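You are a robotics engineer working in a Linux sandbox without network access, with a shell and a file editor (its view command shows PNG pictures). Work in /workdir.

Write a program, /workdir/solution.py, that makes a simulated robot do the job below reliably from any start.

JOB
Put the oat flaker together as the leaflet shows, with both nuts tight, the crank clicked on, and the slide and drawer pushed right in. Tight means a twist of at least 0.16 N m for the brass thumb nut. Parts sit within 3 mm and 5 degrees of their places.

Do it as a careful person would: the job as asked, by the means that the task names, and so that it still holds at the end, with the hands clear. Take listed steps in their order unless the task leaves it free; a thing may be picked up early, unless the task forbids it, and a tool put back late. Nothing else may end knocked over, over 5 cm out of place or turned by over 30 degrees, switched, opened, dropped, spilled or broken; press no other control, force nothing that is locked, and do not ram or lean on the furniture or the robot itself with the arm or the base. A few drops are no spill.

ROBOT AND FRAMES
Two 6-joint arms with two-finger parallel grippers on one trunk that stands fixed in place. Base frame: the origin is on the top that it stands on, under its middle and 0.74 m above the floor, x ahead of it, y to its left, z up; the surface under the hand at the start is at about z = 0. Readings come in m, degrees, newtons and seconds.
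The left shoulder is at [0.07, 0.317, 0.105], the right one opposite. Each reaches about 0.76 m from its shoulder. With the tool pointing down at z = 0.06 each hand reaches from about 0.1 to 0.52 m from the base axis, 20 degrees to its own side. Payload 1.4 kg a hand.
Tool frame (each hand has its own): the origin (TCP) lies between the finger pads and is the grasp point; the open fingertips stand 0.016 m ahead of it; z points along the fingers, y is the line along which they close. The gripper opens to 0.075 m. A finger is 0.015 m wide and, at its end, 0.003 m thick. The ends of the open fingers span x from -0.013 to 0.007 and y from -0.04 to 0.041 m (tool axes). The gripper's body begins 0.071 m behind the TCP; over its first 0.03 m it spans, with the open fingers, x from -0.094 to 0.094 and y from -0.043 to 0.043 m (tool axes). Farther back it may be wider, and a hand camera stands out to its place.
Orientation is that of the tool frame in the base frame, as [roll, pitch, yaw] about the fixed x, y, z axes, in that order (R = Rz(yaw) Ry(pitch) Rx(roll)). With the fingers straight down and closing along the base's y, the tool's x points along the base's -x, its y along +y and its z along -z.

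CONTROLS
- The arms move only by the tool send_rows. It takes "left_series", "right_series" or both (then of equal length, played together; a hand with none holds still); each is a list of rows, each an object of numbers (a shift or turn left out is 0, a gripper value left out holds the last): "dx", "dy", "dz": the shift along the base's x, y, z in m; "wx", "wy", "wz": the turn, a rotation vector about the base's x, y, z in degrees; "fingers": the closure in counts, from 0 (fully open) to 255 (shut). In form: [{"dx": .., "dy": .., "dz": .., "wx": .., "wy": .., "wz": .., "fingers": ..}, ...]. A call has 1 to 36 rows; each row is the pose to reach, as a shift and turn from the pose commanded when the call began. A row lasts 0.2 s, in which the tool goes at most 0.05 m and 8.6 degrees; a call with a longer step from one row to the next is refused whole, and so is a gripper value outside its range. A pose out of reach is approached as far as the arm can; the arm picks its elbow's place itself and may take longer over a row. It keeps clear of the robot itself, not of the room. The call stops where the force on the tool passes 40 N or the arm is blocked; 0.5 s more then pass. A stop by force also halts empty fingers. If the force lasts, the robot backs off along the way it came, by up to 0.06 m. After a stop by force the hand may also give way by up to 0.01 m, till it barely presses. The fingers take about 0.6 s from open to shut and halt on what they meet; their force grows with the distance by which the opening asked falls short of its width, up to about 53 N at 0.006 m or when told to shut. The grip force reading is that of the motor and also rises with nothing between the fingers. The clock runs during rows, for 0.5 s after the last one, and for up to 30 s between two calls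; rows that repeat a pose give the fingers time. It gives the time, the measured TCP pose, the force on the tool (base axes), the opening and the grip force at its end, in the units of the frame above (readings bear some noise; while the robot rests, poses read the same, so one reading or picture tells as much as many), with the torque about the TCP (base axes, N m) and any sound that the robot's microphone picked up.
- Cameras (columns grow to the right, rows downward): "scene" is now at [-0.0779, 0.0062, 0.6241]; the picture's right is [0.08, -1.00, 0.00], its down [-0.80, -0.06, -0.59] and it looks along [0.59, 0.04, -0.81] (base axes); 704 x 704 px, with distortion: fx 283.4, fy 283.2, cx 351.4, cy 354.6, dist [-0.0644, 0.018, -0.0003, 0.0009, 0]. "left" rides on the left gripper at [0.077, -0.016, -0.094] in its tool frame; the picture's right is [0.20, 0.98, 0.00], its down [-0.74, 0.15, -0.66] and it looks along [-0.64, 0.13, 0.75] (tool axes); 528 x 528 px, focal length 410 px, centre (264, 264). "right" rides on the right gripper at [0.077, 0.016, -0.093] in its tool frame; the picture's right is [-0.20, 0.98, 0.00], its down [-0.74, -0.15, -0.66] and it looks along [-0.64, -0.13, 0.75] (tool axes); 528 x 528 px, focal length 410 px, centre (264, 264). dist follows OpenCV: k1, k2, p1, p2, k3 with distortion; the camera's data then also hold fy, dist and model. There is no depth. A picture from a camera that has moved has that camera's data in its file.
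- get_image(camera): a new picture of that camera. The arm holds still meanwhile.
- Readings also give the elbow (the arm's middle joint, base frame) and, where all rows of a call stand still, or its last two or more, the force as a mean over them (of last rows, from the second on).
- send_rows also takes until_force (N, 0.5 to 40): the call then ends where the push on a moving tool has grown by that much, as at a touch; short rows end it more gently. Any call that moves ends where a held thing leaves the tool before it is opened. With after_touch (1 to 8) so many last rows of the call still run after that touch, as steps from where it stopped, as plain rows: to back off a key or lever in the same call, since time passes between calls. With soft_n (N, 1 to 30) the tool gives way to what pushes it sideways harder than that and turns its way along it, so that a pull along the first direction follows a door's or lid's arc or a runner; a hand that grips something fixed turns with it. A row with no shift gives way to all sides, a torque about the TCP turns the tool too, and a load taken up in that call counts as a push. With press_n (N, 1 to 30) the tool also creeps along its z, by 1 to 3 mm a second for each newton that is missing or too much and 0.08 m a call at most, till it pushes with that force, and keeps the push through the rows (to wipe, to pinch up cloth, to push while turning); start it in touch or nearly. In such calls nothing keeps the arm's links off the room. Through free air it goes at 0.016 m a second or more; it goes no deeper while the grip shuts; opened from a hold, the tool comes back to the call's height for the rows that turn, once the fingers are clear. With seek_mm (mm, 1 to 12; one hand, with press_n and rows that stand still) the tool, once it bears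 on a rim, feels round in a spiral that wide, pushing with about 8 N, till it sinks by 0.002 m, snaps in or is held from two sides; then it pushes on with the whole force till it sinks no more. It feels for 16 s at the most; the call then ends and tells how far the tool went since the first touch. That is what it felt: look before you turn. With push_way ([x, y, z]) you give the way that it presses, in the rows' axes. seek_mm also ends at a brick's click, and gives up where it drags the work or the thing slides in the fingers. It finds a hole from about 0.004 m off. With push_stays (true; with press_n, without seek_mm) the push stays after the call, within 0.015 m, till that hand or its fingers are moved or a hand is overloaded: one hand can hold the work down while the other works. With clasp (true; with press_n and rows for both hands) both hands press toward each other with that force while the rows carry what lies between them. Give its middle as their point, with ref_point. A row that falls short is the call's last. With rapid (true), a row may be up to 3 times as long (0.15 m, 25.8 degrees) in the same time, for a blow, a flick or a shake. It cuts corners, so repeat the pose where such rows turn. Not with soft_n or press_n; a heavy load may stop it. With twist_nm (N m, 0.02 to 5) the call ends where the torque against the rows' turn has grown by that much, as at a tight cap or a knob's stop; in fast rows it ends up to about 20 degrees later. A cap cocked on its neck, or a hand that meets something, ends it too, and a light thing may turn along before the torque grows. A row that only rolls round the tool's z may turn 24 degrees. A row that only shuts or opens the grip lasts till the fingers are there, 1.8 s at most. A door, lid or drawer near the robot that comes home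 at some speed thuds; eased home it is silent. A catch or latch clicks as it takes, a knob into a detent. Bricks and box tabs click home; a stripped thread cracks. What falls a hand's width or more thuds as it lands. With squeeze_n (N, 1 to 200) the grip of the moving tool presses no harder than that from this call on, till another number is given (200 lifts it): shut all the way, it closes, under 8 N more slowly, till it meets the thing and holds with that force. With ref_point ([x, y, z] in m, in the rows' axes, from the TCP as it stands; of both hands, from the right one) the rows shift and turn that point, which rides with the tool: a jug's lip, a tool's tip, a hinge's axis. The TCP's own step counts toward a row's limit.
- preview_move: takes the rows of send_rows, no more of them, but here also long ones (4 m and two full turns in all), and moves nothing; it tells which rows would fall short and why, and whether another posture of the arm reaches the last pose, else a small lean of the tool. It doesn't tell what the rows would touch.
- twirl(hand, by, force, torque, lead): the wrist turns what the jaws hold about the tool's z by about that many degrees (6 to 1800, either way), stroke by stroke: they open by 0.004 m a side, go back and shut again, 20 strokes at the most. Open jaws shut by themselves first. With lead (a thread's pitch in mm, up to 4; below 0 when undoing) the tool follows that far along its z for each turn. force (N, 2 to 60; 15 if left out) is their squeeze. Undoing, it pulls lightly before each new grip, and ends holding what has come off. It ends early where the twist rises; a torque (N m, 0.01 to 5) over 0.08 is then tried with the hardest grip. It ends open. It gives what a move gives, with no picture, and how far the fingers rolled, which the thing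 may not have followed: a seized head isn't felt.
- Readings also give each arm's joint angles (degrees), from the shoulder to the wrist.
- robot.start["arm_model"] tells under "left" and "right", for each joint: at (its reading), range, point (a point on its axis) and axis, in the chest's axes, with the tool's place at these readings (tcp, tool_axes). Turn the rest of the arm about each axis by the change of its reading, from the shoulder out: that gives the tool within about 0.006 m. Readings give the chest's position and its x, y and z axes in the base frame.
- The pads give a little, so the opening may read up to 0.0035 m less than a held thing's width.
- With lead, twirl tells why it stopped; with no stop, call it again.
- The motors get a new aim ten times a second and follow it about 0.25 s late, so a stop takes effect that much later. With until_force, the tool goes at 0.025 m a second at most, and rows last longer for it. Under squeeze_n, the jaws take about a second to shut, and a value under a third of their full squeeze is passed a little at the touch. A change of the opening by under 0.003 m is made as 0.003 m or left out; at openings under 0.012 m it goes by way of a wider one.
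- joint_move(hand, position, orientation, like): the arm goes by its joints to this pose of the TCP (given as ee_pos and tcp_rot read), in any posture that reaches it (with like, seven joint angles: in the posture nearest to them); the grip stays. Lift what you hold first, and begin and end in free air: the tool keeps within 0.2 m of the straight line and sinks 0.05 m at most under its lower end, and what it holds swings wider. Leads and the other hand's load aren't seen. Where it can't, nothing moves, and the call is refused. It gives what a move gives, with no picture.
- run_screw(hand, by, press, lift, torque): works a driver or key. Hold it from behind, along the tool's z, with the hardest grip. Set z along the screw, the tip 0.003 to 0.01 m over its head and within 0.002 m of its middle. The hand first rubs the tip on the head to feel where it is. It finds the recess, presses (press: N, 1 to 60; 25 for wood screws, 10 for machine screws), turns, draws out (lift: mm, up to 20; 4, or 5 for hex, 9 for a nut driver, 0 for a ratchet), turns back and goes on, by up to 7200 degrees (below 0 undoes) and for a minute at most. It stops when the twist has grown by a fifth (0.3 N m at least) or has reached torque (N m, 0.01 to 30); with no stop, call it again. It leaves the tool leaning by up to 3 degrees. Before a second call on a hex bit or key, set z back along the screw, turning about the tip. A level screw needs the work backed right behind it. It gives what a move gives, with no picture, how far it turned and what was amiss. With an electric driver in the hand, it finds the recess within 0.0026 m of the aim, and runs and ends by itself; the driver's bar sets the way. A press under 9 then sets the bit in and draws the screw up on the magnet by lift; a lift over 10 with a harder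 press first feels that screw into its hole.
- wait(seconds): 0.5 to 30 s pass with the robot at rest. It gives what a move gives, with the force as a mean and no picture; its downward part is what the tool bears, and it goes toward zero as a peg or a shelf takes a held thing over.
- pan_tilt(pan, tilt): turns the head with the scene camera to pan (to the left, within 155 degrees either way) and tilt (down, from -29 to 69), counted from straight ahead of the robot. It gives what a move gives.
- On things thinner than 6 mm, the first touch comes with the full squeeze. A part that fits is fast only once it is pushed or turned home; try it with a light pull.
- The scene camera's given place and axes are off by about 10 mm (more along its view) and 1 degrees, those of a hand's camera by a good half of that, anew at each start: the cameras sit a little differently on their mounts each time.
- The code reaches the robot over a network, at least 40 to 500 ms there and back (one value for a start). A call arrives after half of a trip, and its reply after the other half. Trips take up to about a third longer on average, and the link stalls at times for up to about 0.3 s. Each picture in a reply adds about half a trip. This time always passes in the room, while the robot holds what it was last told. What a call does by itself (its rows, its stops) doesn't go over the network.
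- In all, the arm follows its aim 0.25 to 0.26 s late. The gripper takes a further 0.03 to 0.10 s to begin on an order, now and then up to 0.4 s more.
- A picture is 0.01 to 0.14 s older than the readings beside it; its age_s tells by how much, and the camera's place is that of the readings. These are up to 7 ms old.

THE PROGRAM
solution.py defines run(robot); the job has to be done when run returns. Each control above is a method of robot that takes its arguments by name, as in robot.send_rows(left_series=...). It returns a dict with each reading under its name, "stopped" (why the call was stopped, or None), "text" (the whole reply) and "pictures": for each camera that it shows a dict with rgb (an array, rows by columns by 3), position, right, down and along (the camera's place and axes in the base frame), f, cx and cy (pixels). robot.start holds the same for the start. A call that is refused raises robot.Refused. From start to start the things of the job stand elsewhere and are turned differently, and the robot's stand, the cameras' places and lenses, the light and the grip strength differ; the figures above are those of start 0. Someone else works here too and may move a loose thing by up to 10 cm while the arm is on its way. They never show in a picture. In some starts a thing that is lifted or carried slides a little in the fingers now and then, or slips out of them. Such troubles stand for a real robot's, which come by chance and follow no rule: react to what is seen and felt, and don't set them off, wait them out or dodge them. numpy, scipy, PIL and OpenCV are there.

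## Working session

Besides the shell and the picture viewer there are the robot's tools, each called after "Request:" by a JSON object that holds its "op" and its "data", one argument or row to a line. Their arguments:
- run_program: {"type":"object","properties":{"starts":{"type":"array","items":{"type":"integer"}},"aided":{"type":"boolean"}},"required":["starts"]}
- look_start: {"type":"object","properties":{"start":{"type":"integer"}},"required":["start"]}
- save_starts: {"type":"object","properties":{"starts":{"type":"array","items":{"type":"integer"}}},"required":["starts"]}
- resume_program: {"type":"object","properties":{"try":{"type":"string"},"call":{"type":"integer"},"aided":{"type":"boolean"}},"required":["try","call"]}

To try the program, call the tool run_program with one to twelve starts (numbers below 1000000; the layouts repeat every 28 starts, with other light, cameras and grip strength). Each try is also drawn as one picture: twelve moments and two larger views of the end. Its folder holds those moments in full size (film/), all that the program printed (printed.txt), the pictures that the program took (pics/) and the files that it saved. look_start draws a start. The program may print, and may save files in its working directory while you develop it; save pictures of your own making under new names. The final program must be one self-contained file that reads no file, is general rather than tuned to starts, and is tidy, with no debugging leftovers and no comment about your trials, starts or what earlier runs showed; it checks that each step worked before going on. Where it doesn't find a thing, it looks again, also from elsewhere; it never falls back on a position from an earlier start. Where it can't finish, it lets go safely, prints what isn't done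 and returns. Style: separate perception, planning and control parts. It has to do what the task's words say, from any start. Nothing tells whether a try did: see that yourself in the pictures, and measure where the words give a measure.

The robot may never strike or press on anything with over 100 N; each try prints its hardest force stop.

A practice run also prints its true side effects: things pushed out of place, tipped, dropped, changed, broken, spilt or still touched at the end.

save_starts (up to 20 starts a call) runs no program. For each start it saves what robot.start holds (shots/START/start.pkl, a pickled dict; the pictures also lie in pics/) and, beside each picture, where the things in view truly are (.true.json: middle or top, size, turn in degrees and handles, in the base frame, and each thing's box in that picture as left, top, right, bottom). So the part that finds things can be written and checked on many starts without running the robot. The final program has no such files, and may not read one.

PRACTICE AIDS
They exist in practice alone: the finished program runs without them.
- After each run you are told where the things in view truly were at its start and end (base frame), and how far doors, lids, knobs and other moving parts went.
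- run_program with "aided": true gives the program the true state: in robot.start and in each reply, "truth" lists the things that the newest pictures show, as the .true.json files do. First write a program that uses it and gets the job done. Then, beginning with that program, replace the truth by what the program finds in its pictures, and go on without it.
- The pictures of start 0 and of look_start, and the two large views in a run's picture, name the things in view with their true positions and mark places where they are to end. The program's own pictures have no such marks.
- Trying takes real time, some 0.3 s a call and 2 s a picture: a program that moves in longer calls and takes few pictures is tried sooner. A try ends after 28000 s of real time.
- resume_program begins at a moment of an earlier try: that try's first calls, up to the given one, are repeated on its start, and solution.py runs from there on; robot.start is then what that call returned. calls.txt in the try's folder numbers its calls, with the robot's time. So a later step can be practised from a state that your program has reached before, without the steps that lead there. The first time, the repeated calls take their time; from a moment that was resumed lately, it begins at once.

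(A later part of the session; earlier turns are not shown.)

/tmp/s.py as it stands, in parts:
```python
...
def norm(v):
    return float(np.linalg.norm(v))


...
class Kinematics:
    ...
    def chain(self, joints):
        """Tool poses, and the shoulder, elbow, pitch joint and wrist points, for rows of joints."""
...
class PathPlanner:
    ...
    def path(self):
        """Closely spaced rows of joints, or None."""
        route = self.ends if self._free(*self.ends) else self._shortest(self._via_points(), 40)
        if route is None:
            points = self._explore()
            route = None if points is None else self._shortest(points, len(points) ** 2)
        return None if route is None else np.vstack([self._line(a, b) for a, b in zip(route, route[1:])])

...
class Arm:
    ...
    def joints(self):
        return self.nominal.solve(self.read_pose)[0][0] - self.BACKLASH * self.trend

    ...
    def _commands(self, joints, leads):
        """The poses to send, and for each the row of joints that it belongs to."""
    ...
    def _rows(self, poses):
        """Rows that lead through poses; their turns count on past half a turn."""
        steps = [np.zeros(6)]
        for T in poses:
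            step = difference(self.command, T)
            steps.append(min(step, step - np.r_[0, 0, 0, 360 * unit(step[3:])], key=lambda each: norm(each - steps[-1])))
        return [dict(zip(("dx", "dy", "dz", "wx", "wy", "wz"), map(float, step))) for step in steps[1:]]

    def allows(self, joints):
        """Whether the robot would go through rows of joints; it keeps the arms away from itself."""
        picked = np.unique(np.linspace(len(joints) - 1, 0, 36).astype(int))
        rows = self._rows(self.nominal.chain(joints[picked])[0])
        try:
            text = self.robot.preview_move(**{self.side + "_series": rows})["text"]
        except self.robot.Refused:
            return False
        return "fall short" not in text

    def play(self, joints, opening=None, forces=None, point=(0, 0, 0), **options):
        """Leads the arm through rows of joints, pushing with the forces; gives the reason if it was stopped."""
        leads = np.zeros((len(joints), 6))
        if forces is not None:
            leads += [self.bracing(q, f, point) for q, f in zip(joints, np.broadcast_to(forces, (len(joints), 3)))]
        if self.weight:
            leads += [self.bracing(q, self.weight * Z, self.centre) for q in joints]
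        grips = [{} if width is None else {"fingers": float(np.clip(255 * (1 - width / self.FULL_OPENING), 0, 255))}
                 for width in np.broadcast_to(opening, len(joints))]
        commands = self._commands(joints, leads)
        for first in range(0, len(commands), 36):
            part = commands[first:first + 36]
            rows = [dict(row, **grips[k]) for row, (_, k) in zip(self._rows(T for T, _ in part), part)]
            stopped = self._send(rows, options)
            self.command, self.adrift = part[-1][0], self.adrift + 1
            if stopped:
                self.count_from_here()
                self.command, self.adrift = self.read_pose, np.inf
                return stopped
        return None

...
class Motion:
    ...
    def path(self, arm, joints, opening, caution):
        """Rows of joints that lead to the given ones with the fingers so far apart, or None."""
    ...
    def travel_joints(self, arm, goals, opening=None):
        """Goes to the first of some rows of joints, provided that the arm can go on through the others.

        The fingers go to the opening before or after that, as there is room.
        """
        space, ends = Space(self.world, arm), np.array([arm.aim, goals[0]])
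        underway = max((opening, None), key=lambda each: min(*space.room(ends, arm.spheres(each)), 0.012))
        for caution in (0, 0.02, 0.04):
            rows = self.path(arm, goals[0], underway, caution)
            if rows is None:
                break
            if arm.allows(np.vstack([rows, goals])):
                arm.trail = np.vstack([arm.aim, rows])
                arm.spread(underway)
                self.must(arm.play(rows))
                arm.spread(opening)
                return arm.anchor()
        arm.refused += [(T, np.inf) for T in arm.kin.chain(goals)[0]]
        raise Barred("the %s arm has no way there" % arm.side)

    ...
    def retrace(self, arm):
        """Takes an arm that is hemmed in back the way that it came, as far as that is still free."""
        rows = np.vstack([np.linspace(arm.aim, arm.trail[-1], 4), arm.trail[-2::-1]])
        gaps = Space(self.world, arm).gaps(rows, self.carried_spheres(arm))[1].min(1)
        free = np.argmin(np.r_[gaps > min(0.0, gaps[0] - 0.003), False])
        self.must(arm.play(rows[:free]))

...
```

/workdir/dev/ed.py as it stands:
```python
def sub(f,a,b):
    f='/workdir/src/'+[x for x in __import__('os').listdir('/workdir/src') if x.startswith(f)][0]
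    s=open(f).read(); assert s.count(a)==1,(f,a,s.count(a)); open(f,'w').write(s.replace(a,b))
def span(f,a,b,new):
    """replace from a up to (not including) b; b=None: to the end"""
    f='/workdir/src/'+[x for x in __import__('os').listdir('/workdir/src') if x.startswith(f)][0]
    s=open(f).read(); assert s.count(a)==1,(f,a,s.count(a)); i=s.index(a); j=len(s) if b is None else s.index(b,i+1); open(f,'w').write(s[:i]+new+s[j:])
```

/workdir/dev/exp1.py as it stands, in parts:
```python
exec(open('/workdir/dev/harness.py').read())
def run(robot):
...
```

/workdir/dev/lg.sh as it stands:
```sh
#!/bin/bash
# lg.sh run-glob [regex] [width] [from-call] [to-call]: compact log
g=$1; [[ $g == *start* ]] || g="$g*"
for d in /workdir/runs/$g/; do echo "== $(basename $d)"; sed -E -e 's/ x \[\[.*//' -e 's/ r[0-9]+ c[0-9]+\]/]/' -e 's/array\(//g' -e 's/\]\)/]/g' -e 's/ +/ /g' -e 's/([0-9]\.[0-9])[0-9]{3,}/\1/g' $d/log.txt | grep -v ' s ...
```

```bash
cd /workdir; cat > /tmp/e.py <<'E'
import sys; sys.path.insert(0,'/workdir/dev')
from ed import *
span('i_','    def allows(self, joints):','        try:\n            text','''    def _grip(self, opening):
        return {} if opening is None else {"fingers": float(np.clip(255 * (1 - opening / self.FULL_OPENING), 0, 255))}

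    def allows(self, joints, openings=None):
        """Whether the robot would go through rows of joints; it keeps the arms away from itself."""
        picked = np.unique(np.linspace(len(joints) - 1, 0, 36).astype(int))
        rows = [dict(row, **self._grip(opening)) for row, opening in
                zip(self._rows(self.nominal.chain(joints[picked])[0]), np.broadcast_to(openings, len(joints))[picked])]
''')
span('i_','        grips = [{} if width','        commands = self._commands(joints','''        grips = [self._grip(width) for width in np.broadcast_to(opening, len(joints))]
''')
sub('j_','if arm.allows(np.vstack([rows, goals])):','if arm.allows(np.vstack([rows, goals]), [underway] * len(rows) + [opening] * len(goals)):')
sub('j_','''        rows = np.vstack([np.linspace(arm.aim, arm.trail[-1], 4), arm.trail[-2::-1]])
''','''        trail = arm.trail[np.argmin(np.linalg.norm(arm.trail - arm.aim, axis=1))::-1]
        rows = np.vstack([np.linspace(arm.aim, trail[0], 4), trail[1:]])
''')
E
python3 /tmp/e.py; cp dev/full.py dev/exp1.py; cat dev/full.py solution.py; python3 dev/build.py /tmp/s.py
```

```text
exec(open('/workdir/dev/harness.py').read())
def run(robot):
    go(DevJob(spy(robot)))
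    import resource; log('mem',resource.getrusage(resource.RUSAGE_SELF).ru_maxrss//1024)
exec(open('/workdir/dev/exp1.py').read())
undefined set()
unused defs set()
unused globals set()
set-only attrs set()
unused local resting {'_place'}
lines 3027 long []
```

Request:
{"op": "run_program", "data": {
  "starts": [96,97,98,99,100,101,102,103,104,105,106,119]
}}

```text
start 96: the program ran to its end; ended at 1340 s after 856 calls; force stops 0; side effects: none; picture: runs/062_start96/film.png
truly, at the start (base frame, m): bronze bush middle [0.101, 0.066, 0.011], turned -95.0 degrees; bronze bush middle [0.474, -0.126, 0.011], turned -31.0 degrees; bronze bush middle [0.233, 0.14, 0.011], turned 89.0 degrees; bronze bush middle [0.234, 0.067, 0.011], turned 81.0 degrees; long roller middle [0.403, 0.058, 0.024], turned -145.0 degrees; short roller middle [0.451, 0.098, 0.024], turned 35.0 degrees; clear guard middle [0.365, 0.296, 0.035], turned -79.0 degrees; bearing clamp middle [0.19, 0.229, 0.012], turned -107.0 degrees; clear guard middle [0.412, 0.306, 0.035], turned -79.0 degrees; bearing clamp middle [0.489, 0.359, 0.012], turned -132.0 degrees; oat hopper middle [0.592, -0.155, 0.056], turned -119.0 degrees; feed slide middle [0.338, -0.345, 0.009], turned 100.0 degrees; hopper lid middle [0.582, -0.341, 0.02], turned -35.0 degrees; flake drawer middle [0.382, -0.509, 0.029], turned -126.0 degrees; brass thumb nut middle [0.149, -0.184, 0.008], turned 10.0 degrees; flaker crank middle [0.294, -0.246, 0.01], turned -9.0 degrees
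truly, at the end (base frame, m): bronze bush middle [0.365, -0.049, 0.119], turned -90.0 degrees; bronze bush middle [0.335, -0.049, 0.119], turned 90.0 degrees; long roller middle [0.335, -0.105, 0.118], turned 0.0 degrees; short roller middle [0.365, -0.099, 0.118], turned 0.0 degrees; bearing clamp middle [0.35, -0.049, 0.136], turned -89.0 degrees; clear guard middle [0.312, -0.1, 0.108], turned -90.0 degrees; bearing clamp middle [0.35, -0.151, 0.136], turned -90.0 degrees; oat hopper middle [0.35, -0.099, 0.188], turned -90.0 degrees; feed slide middle [0.338, -0.099, 0.167], turned -90.0 degrees; hopper lid middle [0.35, -0.098, 0.257], turned 0.0 degrees; flake drawer middle [0.33, -0.099, 0.047], turned -90.0 degrees; brass thumb nut middle [0.35, -0.049, 0.156], turned 24.0 degrees; flaker crank middle [0.335, -0.215, 0.081], turned 1.0 degrees
The flaker is put together.

start 97: the program ran to its end; ended at 1572 s after 928 calls; force stops 0; side effects: none; picture: runs/062_start97/film.png
truly, at the start (base frame, m): bronze bush middle [0.219, 0.042, 0.011], turned 91.0 degrees; bronze bush middle [0.295, 0.146, 0.011], turned -124.0 degrees; bronze bush middle [0.273, 0.378, 0.011], turned 135.0 degrees; bronze bush middle [0.443, -0.021, 0.011], turned -45.0 degrees; long roller middle [0.432, 0.161, 0.024], turned -180.0 degrees; short roller middle [0.494, 0.167, 0.024], turned 0.0 degrees; clear guard middle [0.19, 0.23, 0.035], turned -121.0 degrees; bearing clamp middle [0.337, 0.287, 0.012], turned 112.0 degrees; clear guard middle [0.231, 0.205, 0.035], turned -121.0 degrees; bearing clamp middle [0.4, 0.358, 0.012], turned 110.0 degrees; oat hopper middle [0.495, -0.298, 0.056], turned -173.0 degrees; feed slide middle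 [0.197, -0.317, 0.009], turned -57.0 degrees; hopper lid middle [0.437, -0.522, 0.02], turned -17.0 degrees; flake drawer middle [0.139, -0.477, 0.029], turned 83.0 degrees; brass thumb nut middle [0.214, -0.157, 0.008], turned -56.0 degrees; brass thumb nut middle [0.156, -0.238, 0.008], turned -135.0 degrees
truly, at the end (base frame, m): bronze bush middle [0.334, -0.049, 0.119], turned -90.0 degrees; bronze bush middle [0.365, -0.049, 0.119], turned 90.0 degrees; long roller middle [0.335, -0.106, 0.118], turned 0.0 degrees; short roller middle [0.365, -0.099, 0.119], turned 0.0 degrees; clear guard middle [0.312, -0.1, 0.108], turned -90.0 degrees; bearing clamp middle [0.35, -0.049, 0.136], turned 90.0 degrees; bearing clamp middle [0.35, -0.151, 0.136], turned -90.0 degrees; oat hopper middle [0.35, -0.099, 0.188], turned -90.0 degrees; feed slide middle [0.339, -0.099, 0.167], turned -90.0 degrees; hopper lid middle [0.35, -0.099, 0.257], turned 90.0 degrees; flake drawer middle [0.33, -0.099, 0.047], turned -90.0 degrees; brass thumb nut middle [0.35, -0.049, 0.156], turned -72.0 degrees; flaker crank middle [0.333, -0.215, 0.082], turned 180.0 degrees
The flaker is put together.

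start 98: the program ran to its end; ended at 1530 s after 870 calls; force stops 0; side effects: none; picture: runs/062_start98/film.png
truly, at the start (base frame, m): bronze bush middle [0.221, 0.018, 0.011], turned 155.0 degrees; bronze bush middle [0.202, 0.104, 0.011], turned -105.0 degrees; bronze bush middle [0.518, 0.112, 0.011], turned -46.0 degrees; bronze bush middle [0.54, 0.027, 0.011], turned 53.0 degrees; long roller middle [0.399, 0.228, 0.024], turned -151.0 degrees; short roller middle [0.45, 0.264, 0.024], turned 29.0 degrees; clear guard middle [0.228, 0.275, 0.035], turned -73.0 degrees; bearing clamp middle [0.458, 0.476, 0.012], turned -67.0 degrees; clear guard middle [0.274, 0.289, 0.035], turned -73.0 degrees; bearing clamp middle [0.357, 0.47, 0.012], turned -175.0 degrees; oat hopper middle [0.609, -0.094, 0.056], turned -157.0 degrees; feed slide middle [0.304, -0.319, 0.009], turned -170.0 degrees; hopper lid middle [0.482, -0.366, 0.02], turned -90.0 degrees; flake drawer middle [0.168, -0.423, 0.029], turned 47.0 degrees; brass thumb nut middle [0.191, -0.055, 0.008], turned 87.0 degrees; brass thumb nut middle [0.111, -0.17, 0.008], turned 59.0 degrees
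truly, at the end (base frame, m): bronze bush middle [0.366, 0.051, 0.119], turned -90.0 degrees; long roller middle [0.335, -0.006, 0.118], turned 1.0 degrees; short roller middle [0.365, 0.001, 0.118], turned 0.0 degrees; clear guard middle [0.312, 0.0, 0.108], turned -90.0 degrees; bearing clamp middle [0.35, -0.051, 0.136], turned -90.0 degrees; bearing clamp middle [0.35, 0.052, 0.136], turned -90.0 degrees; oat hopper middle [0.35, -0.001, 0.188], turned -90.0 degrees; feed slide middle [0.339, -0.001, 0.167], turned -90.0 degrees; hopper lid middle [0.35, -0.001, 0.257], turned 0.0 degrees; flake drawer middle [0.33, 0.001, 0.047], turned -90.0 degrees; brass thumb nut middle [0.35, 0.051, 0.156], turned 110.0 degrees; brass thumb nut middle [0.35, -0.051, 0.156], turned 151.0 degrees; flaker crank middle [0.336, -0.115, 0.081], turned 1.0 degrees; follower middle [0.275, -0.975, 0.02], turned -90.0 degrees
The flaker is put together.

start 99: the program ran to its end; ended at 1517 s after 855 calls; force stops 0; side effects: none; picture: runs/062_start99/film.png
truly, at the start (base frame, m): bronze bush middle [0.202, 0.216, 0.011], turned 31.0 degrees; bronze bush middle [0.555, -0.074, 0.011], turned -51.0 degrees; bronze bush middle [0.427, -0.094, 0.011], turned 68.0 degrees; long roller middle [0.448, 0.132, 0.024], turned 178.0 degrees; short roller middle [0.511, 0.136, 0.024], turned -2.0 degrees; clear guard middle [0.287, 0.317, 0.035], turned -105.0 degrees; bearing clamp middle [0.496, 0.46, 0.012], turned -173.0 degrees; clear guard middle [0.334, 0.305, 0.035], turned -105.0 degrees; oat hopper middle [0.522, -0.21, 0.056], turned -176.0 degrees; feed slide middle [0.355, -0.268, 0.009], turned -58.0 degrees; hopper lid middle [0.477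, -0.427, 0.02], turned -89.0 degrees; flake drawer middle [0.322, -0.419, 0.029], turned 29.0 degrees; brass thumb nut middle [0.149, -0.106, 0.008], turned 104.0 degrees; brass thumb nut middle [0.128, -0.191, 0.008], turned -50.0 degrees; flaker crank middle [0.332, -0.149, 0.01], turned -14.0 degrees; slotted block middle [0.311, 0.311, 0.009], turned -105.0 degrees
truly, at the end (base frame, m): long roller middle [0.334, -0.005, 0.118], turned 1.0 degrees; short roller middle [0.365, 0.0, 0.118], turned 0.0 degrees; clear guard middle [0.312, 0.0, 0.108], turned 90.0 degrees; bearing clamp middle [0.349, -0.051, 0.136], turned 90.0 degrees; bearing clamp middle [0.35, 0.051, 0.136], turned 90.0 degrees; oat hopper middle [0.349, -0.001, 0.188], turned -90.0 degrees; feed slide middle [0.338, -0.001, 0.167], turned -90.0 degrees; hopper lid middle [0.35, -0.002, 0.257], turned 0.0 degrees; flake drawer middle [0.33, 0.0, 0.047], turned -90.0 degrees; brass thumb nut middle [0.35, 0.051, 0.156], turned 132.0 degrees; flaker crank middle [0.336, -0.115, 0.082], turned -1.0 degrees; follower middle [0.275, -0.975, 0.02], turned -90.0 degrees
The flaker is put together.

start 100: the program ran to its end; ended at 1659 s after 973 calls; force stops 0; side effects: none; picture: runs/062_start100/film.png
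truly, at the start (base frame, m): bronze bush middle [0.162, 0.149, 0.011], turned 32.0 degrees; bronze bush middle [0.254, 0.206, 0.011], turned -108.0 degrees; bronze bush middle [0.468, 0.038, 0.011], turned 79.0 degrees; bronze bush middle [0.457, 0.405, 0.011], turned -159.0 degrees; long roller middle [0.434, 0.17, 0.024], turned -169.0 degrees; short roller middle [0.494, 0.188, 0.024], turned 11.0 degrees; clear guard middle [0.354, 0.324, 0.035], turned -90.0 degrees; bearing clamp middle [0.259, 0.35, 0.012], turned 135.0 degrees; clear guard middle [0.402, 0.324, 0.035], turned -90.0 degrees; oat hopper middle [0.461, -0.175, 0.056], turned -173.0 degrees; feed slide middle [0.321, -0.31, 0.009], turned 51.0 degrees; hopper lid middle [0.563, -0.343, 0.02], turned -79.0 degrees; flake drawer middle [0.283, -0.439, 0.029], turned -98.0 degrees; brass thumb nut middle [0.191, -0.179, 0.008], turned 128.0 degrees; brass thumb nut middle [0.164, -0.232, 0.008], turned -99.0 degrees; flaker crank middle [0.307, -0.202, 0.01], turned 3.0 degrees
truly, at the end (base frame, m): long roller middle [0.335, -0.006, 0.118], turned 0.0 degrees; short roller middle [0.365, 0.0, 0.118], turned 0.0 degrees; bearing clamp middle [0.35, 0.051, 0.136], turned 90.0 degrees; clear guard middle [0.312, 0.0, 0.108], turned 90.0 degrees; bearing clamp middle [0.35, -0.05, 0.136], turned -91.0 degrees; oat hopper middle [0.35, 0.0, 0.188], turned -90.0 degrees; feed slide middle [0.339, 0.0, 0.167], turned -90.0 degrees; hopper lid middle [0.35, 0.0, 0.257], turned 0.0 degrees; flake drawer middle [0.33, 0.0, 0.047], turned -90.0 degrees; brass thumb nut middle [0.35, 0.051, 0.156], turned 137.0 degrees; brass thumb nut middle [0.35, -0.051, 0.156], turned 37.0 degrees; flaker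 crank middle [0.335, -0.115, 0.081], turned 164.0 degrees; follower middle [0.275, -0.975, 0.02], turned -90.0 degrees
The flaker is put together.

start 101: the program ran to its end; ended at 1610 s after 838 calls; force stops 0; side effects: none; picture: runs/062_start101/film.png
truly, at the start (base frame, m): bronze bush middle [0.148, 0.212, 0.011], turned 77.0 degrees; bronze bush middle [0.202, 0.07, 0.011], turned 133.0 degrees; bronze bush middle [0.1, 0.018, 0.011], turned 116.0 degrees; bronze bush middle [0.279, 0.289, 0.011], turned -68.0 degrees; long roller middle [0.428, 0.155, 0.024], turned -147.0 degrees; short roller middle [0.477, 0.194, 0.024], turned 33.0 degrees; clear guard middle [0.377, 0.34, 0.035], turned -91.0 degrees; bearing clamp middle [0.25, 0.37, 0.012], turned -103.0 degrees; clear guard middle [0.425, 0.339, 0.035], turned -91.0 degrees; bearing clamp middle [0.251, 0.522, 0.012], turned -96.0 degrees; oat hopper middle [0.508, -0.292, 0.056], turned 100.0 degrees; feed slide middle [0.214, -0.31, 0.009], turned 70.0 degrees; hopper lid middle [0.422, -0.459, 0.02], turned 109.0 degrees; flake drawer middle [0.217, -0.455, 0.029], turned 128.0 degrees; brass thumb nut middle [0.174, -0.173, 0.008], turned 46.0 degrees; brass thumb nut middle [0.269, -0.174, 0.008], turned -64.0 degrees
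truly, at the end (base frame, m): bronze bush middle [0.365, 0.051, 0.119], turned -90.0 degrees; bronze bush middle [0.335, -0.051, 0.119], turned -90.0 degrees; long roller middle [0.335, -0.006, 0.118], turned 0.0 degrees; short roller middle [0.365, 0.0, 0.119], turned 0.0 degrees; bearing clamp middle [0.35, 0.052, 0.136], turned -90.0 degrees; clear guard middle [0.312, 0.0, 0.108], turned -90.0 degrees; bearing clamp middle [0.349, -0.051, 0.136], turned -90.0 degrees; oat hopper middle [0.35, 0.001, 0.188], turned -91.0 degrees; feed slide middle [0.339, 0.002, 0.167], turned -91.0 degrees; hopper lid middle [0.35, 0.001, 0.257], turned 179.0 degrees; flake drawer middle [0.33, 0.001, 0.047], turned -90.0 degrees; brass thumb nut middle [0.35, -0.051, 0.156], turned -10.0 degrees; brass thumb nut middle [0.35, 0.051, 0.156], turned -62.0 degrees; flaker crank middle [0.336, -0.115, 0.081], turned 2.0 degrees
The flaker is put together.

start 102: the program ran to its end; ended at 1865 s after 1087 calls; force stops 0; side effects: none; picture: runs/062_start102/film.png
truly, at the start (base frame, m): bronze bush middle [0.093, 0.137, 0.011], turned 165.0 degrees; bronze bush middle [0.341, 0.38, 0.011], turned 108.0 degrees; bronze bush middle [0.319, 0.295, 0.011], turned -48.0 degrees; bronze bush middle [0.354, 0.079, 0.011], turned -24.0 degrees; long roller middle [0.449, 0.14, 0.024], turned 174.0 degrees; short roller middle [0.511, 0.139, 0.024], turned -6.0 degrees; clear guard middle [0.234, 0.155, 0.035], turned -100.0 degrees; bearing clamp middle [0.48, 0.311, 0.012], turned 81.0 degrees; clear guard middle [0.281, 0.147, 0.035], turned -100.0 degrees; bearing clamp middle [0.405, 0.351, 0.012], turned 26.0 degrees; oat hopper middle [0.571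, -0.194, 0.056], turned -120.0 degrees; feed slide middle [0.27, -0.373, 0.009], turned 31.0 degrees; hopper lid middle [0.532, -0.426, 0.02], turned -116.0 degrees; flake drawer middle [0.357, -0.577, 0.029], turned 154.0 degrees; brass thumb nut middle [0.233, -0.094, 0.008], turned -36.0 degrees; brass thumb nut middle [0.184, -0.172, 0.008], turned 74.0 degrees
truly, at the end (base frame, m): bronze bush middle [0.335, -0.049, 0.119], turned -90.0 degrees; long roller middle [0.335, -0.105, 0.118], turned 0.0 degrees; short roller middle [0.365, -0.099, 0.118], turned 0.0 degrees; clear guard middle [0.312, -0.1, 0.108], turned -90.0 degrees; bearing clamp middle [0.35, -0.048, 0.136], turned 90.0 degrees; bearing clamp middle [0.35, -0.151, 0.136], turned 90.0 degrees; oat hopper middle [0.349, -0.099, 0.188], turned -90.0 degrees; feed slide middle [0.337, -0.098, 0.167], turned -90.0 degrees; hopper lid middle [0.349, -0.098, 0.257], turned 0.0 degrees; flake drawer middle [0.33, -0.099, 0.047], turned -90.0 degrees; brass thumb nut middle [0.35, -0.049, 0.156], turned -62.0 degrees; flaker crank middle [0.335, -0.215, 0.081], turned 178.0 degrees
The flaker is put together.

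start 103: the program ran to its end; ended at 1597 s after 1031 calls; force stops 0; side effects: none; picture: runs/062_start103/film.png
truly, at the start (base frame, m): bronze bush middle [0.294, 0.176, 0.011], turned -137.0 degrees; bronze bush middle [0.187, 0.132, 0.011], turned 37.0 degrees; bronze bush middle [0.252, 0.263, 0.011], turned -39.0 degrees; long roller middle [0.403, 0.271, 0.024], turned -180.0 degrees; short roller middle [0.465, 0.277, 0.024], turned 0.0 degrees; clear guard middle [0.263, 0.361, 0.035], turned -88.0 degrees; bearing clamp middle [0.498, 0.147, 0.012], turned 16.0 degrees; clear guard middle [0.311, 0.362, 0.035], turned -88.0 degrees; bearing clamp middle [0.392, 0.493, 0.012], turned -114.0 degrees; oat hopper middle [0.561, -0.115, 0.056], turned -142.0 degrees; feed slide middle [0.248, -0.282, 0.009], turned 160.0 degrees; hopper lid middle [0.554, -0.285, 0.02], turned -95.0 degrees; flake drawer middle [0.252, -0.497, 0.029], turned 86.0 degrees; brass thumb nut middle [0.229, -0.172, 0.008], turned -159.0 degrees; brass thumb nut middle [0.108, -0.19, 0.008], turned 137.0 degrees; flaker crank middle [0.396, -0.148, 0.01], turned 19.0 degrees
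truly, at the end (base frame, m): bronze bush middle [0.365, 0.051, 0.119], turned -90.0 degrees; long roller middle [0.334, -0.007, 0.118], turned 0.0 degrees; short roller middle [0.365, 0.001, 0.118], turned 0.0 degrees; clear guard middle [0.312, 0.0, 0.108], turned 90.0 degrees; bearing clamp middle [0.35, 0.05, 0.136], turned 90.0 degrees; bearing clamp middle [0.35, -0.051, 0.136], turned 89.0 degrees; oat hopper middle [0.35, 0.0, 0.188], turned -90.0 degrees; feed slide middle [0.339, -0.001, 0.167], turned -90.0 degrees; hopper lid middle [0.349, -0.001, 0.257], turned 0.0 degrees; flake drawer middle [0.33, 0.0, 0.047], turned -90.0 degrees; brass thumb nut middle [0.35, 0.051, 0.156], turned -155.0 degrees; flaker crank middle [0.334, -0.116, 0.081], turned 1.0 degrees; slotted block middle [0.279, 0.361, 0.009], turned -89.0 degrees; follower middle [0.275, -0.975, 0.02], turned -90.0 degrees
The flaker is put together.

start 104: the program ran to its end; ended at 1745 s after 833 calls; force stops 0; side effects: none; picture: runs/062_start104/film.png
truly, at the start (base frame, m): bronze bush middle [0.223, -0.116, 0.011], turned 156.0 degrees; bronze bush middle [0.119, 0.099, 0.011], turned -62.0 degrees; bronze bush middle [0.173, 0.0, 0.011], turned -38.0 degrees; bronze bush middle [0.49, -0.007, 0.011], turned 157.0 degrees; long roller middle [0.444, 0.191, 0.024], turned -169.0 degrees; short roller middle [0.504, 0.21, 0.024], turned 12.0 degrees; clear guard middle [0.236, 0.238, 0.035], turned -82.0 degrees; bearing clamp middle [0.318, 0.154, 0.012], turned 37.0 degrees; clear guard middle [0.283, 0.245, 0.035], turned -82.0 degrees; bearing clamp middle [0.376, 0.427, 0.012], turned 40.0 degrees; oat hopper middle [0.494, -0.135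, 0.056], turned -156.0 degrees; feed slide middle [0.246, -0.352, 0.009], turned -37.0 degrees; hopper lid middle [0.478, -0.465, 0.02], turned 2.0 degrees; flake drawer middle [0.331, -0.506, 0.029], turned 171.0 degrees; brass thumb nut middle [0.215, -0.175, 0.008], turned -75.0 degrees; brass thumb nut middle [0.132, -0.142, 0.008], turned 37.0 degrees
truly, at the end (base frame, m): long roller middle [0.335, -0.055, 0.118], turned 0.0 degrees; short roller middle [0.365, -0.05, 0.118], turned 0.0 degrees; clear guard middle [0.312, -0.05, 0.108], turned -90.0 degrees; bearing clamp middle [0.35, 0.001, 0.136], turned 90.0 degrees; bearing clamp middle [0.349, -0.101, 0.136], turned 90.0 degrees; oat hopper middle [0.35, -0.049, 0.188], turned -90.0 degrees; feed slide middle [0.339, -0.049, 0.167], turned -90.0 degrees; hopper lid middle [0.35, -0.049, 0.257], turned 90.0 degrees; flake drawer middle [0.33, -0.049, 0.047], turned -90.0 degrees; brass thumb nut middle [0.35, 0.001, 0.156], turned -48.0 degrees; flaker crank middle [0.335, -0.165, 0.081], turned 1.0 degrees
The flaker is put together.

start 105: the program ran to its end; ended at 1494 s after 924 calls; force stops 0; side effects: none; picture: runs/062_start105/film.png
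truly, at the start (base frame, m): bronze bush middle [0.487, -0.014, 0.011], turned -85.0 degrees; bronze bush middle [0.24, 0.11, 0.011], turned 73.0 degrees; bronze bush middle [0.417, 0.467, 0.011], turned 54.0 degrees; long roller middle [0.432, 0.24, 0.024], turned 163.0 degrees; short roller middle [0.494, 0.228, 0.024], turned -17.0 degrees; clear guard middle [0.246, 0.376, 0.035], turned -60.0 degrees; bearing clamp middle [0.251, 0.516, 0.012], turned 118.0 degrees; clear guard middle [0.287, 0.4, 0.035], turned -60.0 degrees; bearing clamp middle [0.267, 0.193, 0.012], turned -168.0 degrees; oat hopper middle [0.545, -0.133, 0.056], turned -166.0 degrees; feed slide middle [0.329, -0.277, 0.009], turned 106.0 degrees; hopper lid middle [0.592, -0.349, 0.02], turned -12.0 degrees; flake drawer middle [0.23, -0.41, 0.029], turned -67.0 degrees; brass thumb nut middle [0.163, -0.032, 0.008], turned -28.0 degrees; brass thumb nut middle [0.191, -0.159, 0.008], turned -112.0 degrees; flaker crank middle [0.281, -0.168, 0.01], turned -25.0 degrees
truly, at the end (base frame, m): bronze bush middle [0.365, 0.051, 0.119], turned 90.0 degrees; bronze bush middle [0.334, 0.051, 0.119], turned 90.0 degrees; long roller middle [0.334, -0.005, 0.118], turned 1.0 degrees; short roller middle [0.365, -0.001, 0.118], turned 0.0 degrees; bearing clamp middle [0.349, -0.05, 0.136], turned 90.0 degrees; clear guard middle [0.312, 0.0, 0.108], turned -90.0 degrees; bearing clamp middle [0.349, 0.051, 0.136], turned -90.0 degrees; oat hopper middle [0.35, 0.0, 0.188], turned -90.0 degrees; feed slide middle [0.338, 0.0, 0.167], turned -90.0 degrees; hopper lid middle [0.349, 0.0, 0.257], turned 90.0 degrees; flake drawer middle [0.33, 0.001, 0.047], turned -90.0 degrees; brass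 thumb nut middle [0.35, 0.051, 0.156], turned -9.0 degrees; brass thumb nut middle [0.35, -0.051, 0.156], turned -93.0 degrees; flaker crank middle [0.336, -0.115, 0.081], turned 2.0 degrees; slotted block middle [0.264, 0.387, 0.009], turned -60.0 degrees; follower middle [0.275, -0.975, 0.02], turned -90.0 degrees
The flaker is put together.

start 106: the program ran to its end; ended at 1591 s after 869 calls; force stops 0; side effects: none; picture: runs/062_start106/film.png
truly, at the start (base frame, m): bronze bush middle [0.203, -0.058, 0.011], turned -176.0 degrees; bronze bush middle [0.23, -0.005, 0.011], turned 175.0 degrees; bronze bush middle [0.247, 0.176, 0.011], turned -107.0 degrees; bronze bush middle [0.52, 0.221, 0.011], turned -124.0 degrees; long roller middle [0.381, 0.204, 0.024], turned 166.0 degrees; short roller middle [0.443, 0.194, 0.024], turned -14.0 degrees; clear guard middle [0.266, 0.352, 0.035], turned -102.0 degrees; bearing clamp middle [0.381, 0.401, 0.012], turned -144.0 degrees; clear guard middle [0.313, 0.343, 0.035], turned -102.0 degrees; oat hopper middle [0.542, -0.027, 0.056], turned -169.0 degrees; feed slide middle [0.394, -0.327, 0.009], turned 54.0 degrees; hopper lid middle [0.594, -0.292, 0.02], turned -117.0 degrees; flake drawer middle [0.189, -0.414, 0.029], turned -139.0 degrees; brass thumb nut middle [0.226, -0.117, 0.008], turned -152.0 degrees; brass thumb nut middle [0.243, -0.163, 0.008], turned 83.0 degrees; flaker crank middle [0.386, -0.181, 0.01], turned -6.0 degrees
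truly, at the end (base frame, m): long roller middle [0.334, -0.005, 0.118], turned -1.0 degrees; short roller middle [0.365, 0.0, 0.119], turned 0.0 degrees; clear guard middle [0.312, 0.0, 0.108], turned 90.0 degrees; bearing clamp middle [0.35, 0.05, 0.136], turned -92.0 degrees; bearing clamp middle [0.349, -0.051, 0.136], turned -90.0 degrees; oat hopper middle [0.35, -0.001, 0.188], turned -90.0 degrees; feed slide middle [0.339, -0.001, 0.167], turned -90.0 degrees; hopper lid middle [0.35, -0.001, 0.257], turned -90.0 degrees; flake drawer middle [0.33, -0.001, 0.047], turned -90.0 degrees; brass thumb nut middle [0.35, 0.051, 0.156], turned -139.0 degrees; brass thumb nut middle [0.35, -0.051, 0.156], turned 63.0 degrees; flaker crank middle [0.333, -0.115, 0.081], turned 177.0 degrees; slotted block middle [0.286, 0.348, 0.009], turned -102.0 degrees; follower middle [0.275, -0.975, 0.02], turned -90.0 degrees
The flaker is put together.

start 119: the program ran to its end; ended at 1537 s after 911 calls; force stops 0; side effects: none; picture: runs/062_start119/film.png
truly, at the start (base frame, m): bronze bush middle [0.098, 0.179, 0.011], turned 100.0 degrees; bronze bush middle [0.566, -0.071, 0.011], turned 136.0 degrees; bronze bush middle [0.476, -0.144, 0.011], turned -36.0 degrees; bronze bush middle [0.179, 0.03, 0.011], turned -70.0 degrees; long roller middle [0.406, 0.099, 0.024], turned 155.0 degrees; short roller middle [0.465, 0.079, 0.024], turned -25.0 degrees; clear guard middle [0.28, 0.26, 0.035], turned -66.0 degrees; bearing clamp middle [0.446, 0.295, 0.012], turned -116.0 degrees; clear guard middle [0.324, 0.28, 0.035], turned -66.0 degrees; bearing clamp middle [0.188, 0.142, 0.012], turned -34.0 degrees; oat hopper middle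 [0.573, -0.315, 0.056], turned -139.0 degrees; feed slide middle [0.3, -0.378, 0.009], turned -65.0 degrees; hopper lid middle [0.464, -0.536, 0.02], turned -58.0 degrees; flake drawer middle [0.193, -0.555, 0.029], turned 34.0 degrees; brass thumb nut middle [0.246, -0.184, 0.008], turned -26.0 degrees; brass thumb nut middle [0.277, -0.256, 0.008], turned 108.0 degrees
truly, at the end (base frame, m): bronze bush middle [0.335, -0.049, 0.119], turned 90.0 degrees; bronze bush middle [0.365, -0.049, 0.119], turned -90.0 degrees; long roller middle [0.335, -0.106, 0.118], turned 0.0 degrees; short roller middle [0.365, -0.099, 0.118], turned 0.0 degrees; bearing clamp middle [0.349, -0.151, 0.136], turned 90.0 degrees; clear guard middle [0.312, -0.1, 0.108], turned -90.0 degrees; bearing clamp middle [0.349, -0.049, 0.136], turned -90.0 degrees; oat hopper middle [0.35, -0.099, 0.188], turned -91.0 degrees; feed slide middle [0.339, -0.098, 0.167], turned -91.0 degrees; hopper lid middle [0.35, -0.099, 0.257], turned 0.0 degrees; flake drawer middle [0.329, -0.1, 0.047], turned -91.0 degrees; brass thumb nut middle [0.35, -0.049, 0.156], turned -84.0 degrees; flaker crank middle [0.335, -0.215, 0.081], turned 2.0 degrees
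The flaker is put together.
```

```bash
cd /workdir; cp -r src snap/s17; N=16 dev/lg.sh 062 'TROUBLE|BUG|no path|shove|retrace|leant|stopped in|preview' 150; cat src/l_fastening.py
```

```text
== 062_start100
[119 219s] preview 16 left (row 15: the arm would meet the other arm; short by 0.004 m and 1.0 degrees; another posture of the 
[123 221s] preview 16 left (row 14: the arm would meet the other arm; short by 0.004 m and 3.0 degrees; no clear posture reache
[256 425s] call send_rows {} stopped: stopped in row 3 (left hand): the held thing left the tool; the commanded pose is now the measured one | stopped
[256 425s] TROUBLE front right bush an arm was stopped: stopped in row 3 (left hand): the held thing left the tool; the commanded pose is now the meas
[587 996s] preview 24 right (row 22: the arm would meet the robot's body; short by 0.009 m and 4.0 degrees; no clear posture rea
[588 996s] preview 26 right (row 23: the arm would meet the robot's body; short by 0.005 m and 3.0 degrees; no clear posture rea
[882 1523s] TROUBLE drawer the hand cannot get at the drawer
== 062_start101
[480 894s] call send_rows {} stopped: stopped in row 3 (right hand): the held thing left the tool; the commanded pose is now the measured one | stoppe
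[480 894s] TROUBLE right nut an arm was stopped: stopped in row 3 (right hand): the held thing left the tool; the commanded pose is now the measured o
== 062_start102
[97 164s] call send_rows {} stopped: stopped in row 3 (right hand): the held thing left the tool; the commanded pose is now the measured one | stopped
[97 164s] TROUBLE back left bush an arm was stopped: stopped in row 3 (right hand): the held thing left the tool; the commanded pose is now the measur
[212 343s] call send_rows {} stopped: stopped in row 5 (right hand): the held thing left the tool; the commanded pose is now the measured one | stoppe
[212 343s] TROUBLE front left bush an arm was stopped: stopped in row 5 (right hand): the held thing left the tool; the commanded pose is now the meas
[739 1325s] call send_rows {} stopped: stopped in row 20 (right hand): the held thing left the tool; the commanded pose is now the measured one | hear
[739 1325s] TROUBLE crank an arm was stopped: stopped in row 20 (right hand): the held thing left the tool; the commanded pose is now the measured one
[863 1512s] TROUBLE slide the slide is no longer where it lay
[874 1528s] TROUBLE slide the slide is not where it lay
[971 1677s] ODD send_rows {'the right forearm leant on something, up to 8 N': ''}
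[972 1679s] TROUBLE drawer an arm was stopped: the right forearm leant on something, up to 8 N
[994 1721s] call send_rows {} stopped: stopped in row 11 (right hand): the held thing left the tool; the commanded pose is now the measured one | stop
[994 1721s] TROUBLE drawer an arm was stopped: stopped in row 11 (right hand): the held thing left the tool; the commanded pose is now the measured on
== 062_start103
[150 215s] preview 27 left (row 27: the arm would meet the robot's body; short by 0.036 m and 2.0 degrees; no clear posture rea
[151 215s] preview 27 left (row 27: the arm would meet the robot's body; short by 0.036 m and 2.0 degrees; no clear posture rea
[181 244s] call send_rows {} stopped: stopped in row 8 (left hand): the held thing left the tool; the commanded pose is now the measured one | stopped
[181 244s] TROUBLE front right bush an arm was stopped: stopped in row 8 (left hand): the held thing left the tool; the commanded pose is now the meas
[406 547s] call send_rows {} stopped: stopped in row 4 (left hand): the held thing left the tool; the commanded pose is now the measured one | stopped
[406 547s] TROUBLE right clamp an arm was stopped: stopped in row 4 (left hand): the held thing left the tool; the commanded pose is now the measured 
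[724 1131s] call send_rows {} stopped: stopped in row 7 (right hand): the held thing left the tool; the commanded pose is now the measured one | heard
[724 1131s] TROUBLE crank an arm was stopped: stopped in row 7 (right hand): the held thing left the tool; the commanded pose is now the measured one
[775 1224s] preview 32 right (row 32: the arm would meet the robot's body; short by 0.014 m and 0.0 degrees; another posture of t
[776 1224s] preview 29 right (row 29: the arm would meet the robot's body; short by 0.017 m and 0.0 degrees; another posture of t
[873 1357s] ODD send_rows {'the left forearm leant on something, up to 4 N': ''}
[874 1358s] TROUBLE slide the hand cannot get at the slide
== 062_start104
== 062_start105
[188 315s] shove bush [425.21 -52.78 10.54] [ -0. -90. 0.] left [-0.15 -0.55 -0.82]
[856 1407s] preview 16 right (row 15: the arm would meet the other arm; short by 0.024 m and 2.0 degrees; another posture of the 
[860 1408s] preview 16 right (row 15: the arm would meet the other arm; short by 0.008 m and 0.0 degrees; another posture of the 
== 062_start106
[102 192s] call send_rows {} stopped: stopped in row 3 (right hand): the held thing left the tool; the commanded pose is now the measured one | stoppe
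[102 192s] TROUBLE back right bush an arm was stopped: stopped in row 3 (right hand): the held thing left the tool; the commanded pose is now the meas
[324 542s] preview 16 left (row 8: the arm would meet the other arm; short by 0.004 m and 2.0 degrees; another posture of the a
== 062_start119
[215 325s] TROUBLE short roller the short roller sticks
[832 1426s] preview 16 right (row 15: the arm would meet the other arm; short by 0.004 m and 0.0 degrees; another posture of the 
[836 1429s] preview 16 right (row 15: the arm would meet the other arm; short by 0.023 m and 1.0 degrees; no clear posture reache
== 062_start96
[501 766s] preview 15 right (row 15: the arm would meet the robot's body; short by 0.026 m and 0.0 degrees; no clear posture rea
[502 766s] preview 13 right (row 13: the arm would meet the robot's body; short by 0.025 m and 0.0 degrees; no clear posture rea
== 062_start97
[753 1295s] shove slide [ 180.35 -314.84 8.61] [63.64 63.64 0. ] right [-0.15 0.55 -0.82]
[839 1437s] call send_rows {} stopped: stopped in row 8 (right hand): the held thing left the tool; the commanded pose is now the measured one | stopp
[839 1437s] TROUBLE drawer an arm was stopped: stopped in row 8 (right hand): the held thing left the tool; the commanded pose is now the measured one
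== 062_start98
[308 454s] TROUBLE left clamp the fingers missed the clamp
== 062_start99
[193 332s] preview 16 right (row 15: the arm would meet the other arm; short by 0.005 m and 1.0 degrees; another posture of the 
# =====================================================================================
# Control: screwing and pushing home
# =====================================================================================


class Fastening(Handling):
    """What makes a part fast once it has been put in."""

    TIGHT = 0.36

    def start_thread(self, nut, seat):
        """Sets a held nut on its stud.  The thread has caught when a light pull leaves the nut there."""
        misses = []
        for _ in range(10):
            self.carry(nut, seat)
            self.sight(nut, seat.base)
            places = self.hover(nut, seat, misses)
            self.lead(nut, places + places[::-1] + [pose(-0.004 * seat.inward) @ places[0]])
            log("pulled", len(misses) - 1, difference(seat.place, nut.pose) * U, nut.holder.force)  #D
            if seat.out(nut.pose) < seat.depth:
                return self.lead(nut, [seat.place])
        raise Trouble("the nut does not catch on its thread")

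    def screw_down(self, nut, seat):
        """Turns a nut down stroke by stroke, with a grip that slips before it could harm the thread."""
        arm, tools = turning_strokes(self.world, nut)
        if tools is None or len(tools) < 5:
            raise Trouble("no hand can turn the nut")
        log("strokes", arm.side, len(tools), tools[0][2, 2])  #D
        advance = THREAD_PITCH * MM * abs(wrap(yaw_of(tools[-1]) - yaw_of(tools[0]))) / 360
        self.travel(arm, lifted(nut.place @ tools[len(tools) // 2], 0.02), 0.034)
        self.steady(arm, self.world.frame)
        poses = list(nut.place @ tools)
        back = poses[len(poses) // 2:0:-1]
        strokes = (seat.out(nut.place) + 0.0015) / advance
        for stroke in range(int(1.1 * strokes) + 8):
            rows = [lifted(T, 0.004) for T in back] + [lifted(poses[0], 0.001), poses[0], poses[0]]
            self.must(arm.through(rows, opening=0.033, squeeze_n=200))
            self.must(arm.through(poses[:2], opening=0, squeeze_n=34))
            log("stroke", "%.2f" % arm.twist, arm.opening * 1e3, difference(poses[1], arm.pose) * U)  #D
            if not 0.02 < arm.opening < 0.026:
                raise Trouble("the fingers missed the nut")
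            if arm.twist < 0.11 and stroke < 1.1 * strokes:
                self.must(arm.through(poses[2:]))
                nut.place = lifted(nut.place, -min(advance, seat.out(nut.place)))
                poses = list(nut.place @ tools)
                back = poses[:0:-1]
            elif self.tighten(arm, poses[1:]):
                early, nut.place = seat.out(nut.place) > 0.0025, seat.home
                log("tight", early)  #D
                self.withdraw(arm, seat)
                if early and not self.inspect(nut, seat):
                    raise Trouble("the nut binds before it is down")
                return
            else:
                back = poses[min(5, len(poses) - 1):0:-1]
        self.withdraw(arm, seat)
        raise Trouble("the nut does not get tight")

    def tighten(self, arm, poses):
        """Turns on in small steps with a hard grip; tells whether the nut took the full twist."""
        arm.fingers(0, squeeze_n=200)
        for T in [T for a, b in zip(poses[:4], poses[1:]) for T in between(a, b, 1, 2.1)]:
            self.must(arm.through([T]))
            log("tighten", "%.2f" % arm.twist, arm.torque[2])  #D
            if arm.twist > self.TIGHT:
                self.must(arm.through([arm.pose]))
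                return True
        return False

    def click_on(self, crank, seat):
        """Pushes a held crank along its axle, harder and harder, till it snaps on."""
        arm, places = crank.holder, [seat.out_by(-0.001)] * 6
        arm.fingers(0, squeeze_n=200)
        try:
            for force in range(4, 56, 4):
                self.lead(crank, places, seat, np.linspace(force - 4, force, 7)[1:])
                log("push", force, difference(seat.home, crank.pose) * U, crank.holder.force)  #D
                if arm.snapped or seat.out(crank.pose) > 0.005 or norm(arm.force) > 33:
                    break
            self.lead(crank, places, seat, np.linspace(force, 0, 7)[1:])
        except Trouble:
            if not arm.snapped:
                raise

    def push(self, thing, seat, point, stroke, forces, most=60):
        """Pushes a point of a thing with shut fingertips: by the stroke, then with each force; tells if it snapped."""
        for arm, tool in pushing_poses(self.world, thing, point, stroke, -0.02 * unit(stroke), most):
            try:
                self.travel(arm, pose(-0.02 * unit(stroke)) @ tool, 0.0, [tool, pose(stroke) @ tool])
            except Trouble:
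                continue
            self.steady(arm, seat.base, thing)
            arm.snapped = False
            arm.settle(tool)
            for force in forces:
                poses = between(arm.goal, pose(stroke) @ tool, 0.004) + [pose(stroke) @ tool] * 2
                stopped = arm.through(poses, forces=force * unit(stroke), point=PUSH_POINT)
                log("pushed", force, stopped, difference(pose(stroke) @ tool, arm.pose) * U, arm.force)  #D
                if arm.snapped or stopped or norm(arm.force) > force + 18:
                    break
            arm.through([arm.goal] * 2, forces=np.outer([force / 2 * (not stopped), 0], unit(stroke)), point=PUSH_POINT)
            arm.line(pose(stroke - 0.025 * unit(stroke)) @ tool)
            return arm.snapped
        raise Trouble("no hand can push the %s" % thing.kind.name)

    def press_on(self, crank, seat):
        """Pushes the hub of a crank that hangs on its axle till it snaps, or is seen to be right on."""
        hub = apply(crank.place, [0, -0.0197, 0])
        snapped = self.push(crank, seat, hub, 0.002 * seat.inward, (8, 14, 20, 26, 32, 36), 35)
        if not self.inspect(crank, seat) or not snapped and seat.out(crank.place) > 0.001:
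            raise Trouble("the crank does not click on")

    def push_home(self, thing, seat, handle):
        """Pushes a part that runs in a guide right in, by a point of it given in millimetres."""
        for forces, doubt in (((3, 7), 0.0016), ((7, 12), 0.002), ((7, 12), seat.slack)):
            stroke = seat.inward * (seat.out(thing.place) + 0.0015)
            self.push(thing, seat, apply(thing.place, np.array(handle) * MM), stroke, forces)
            thing.place = seat.home
            if self.inspect(thing, seat) and seat.out(thing.place) < doubt:
                return
        raise Trouble("the %s does not go right in" % thing.kind.name)
```

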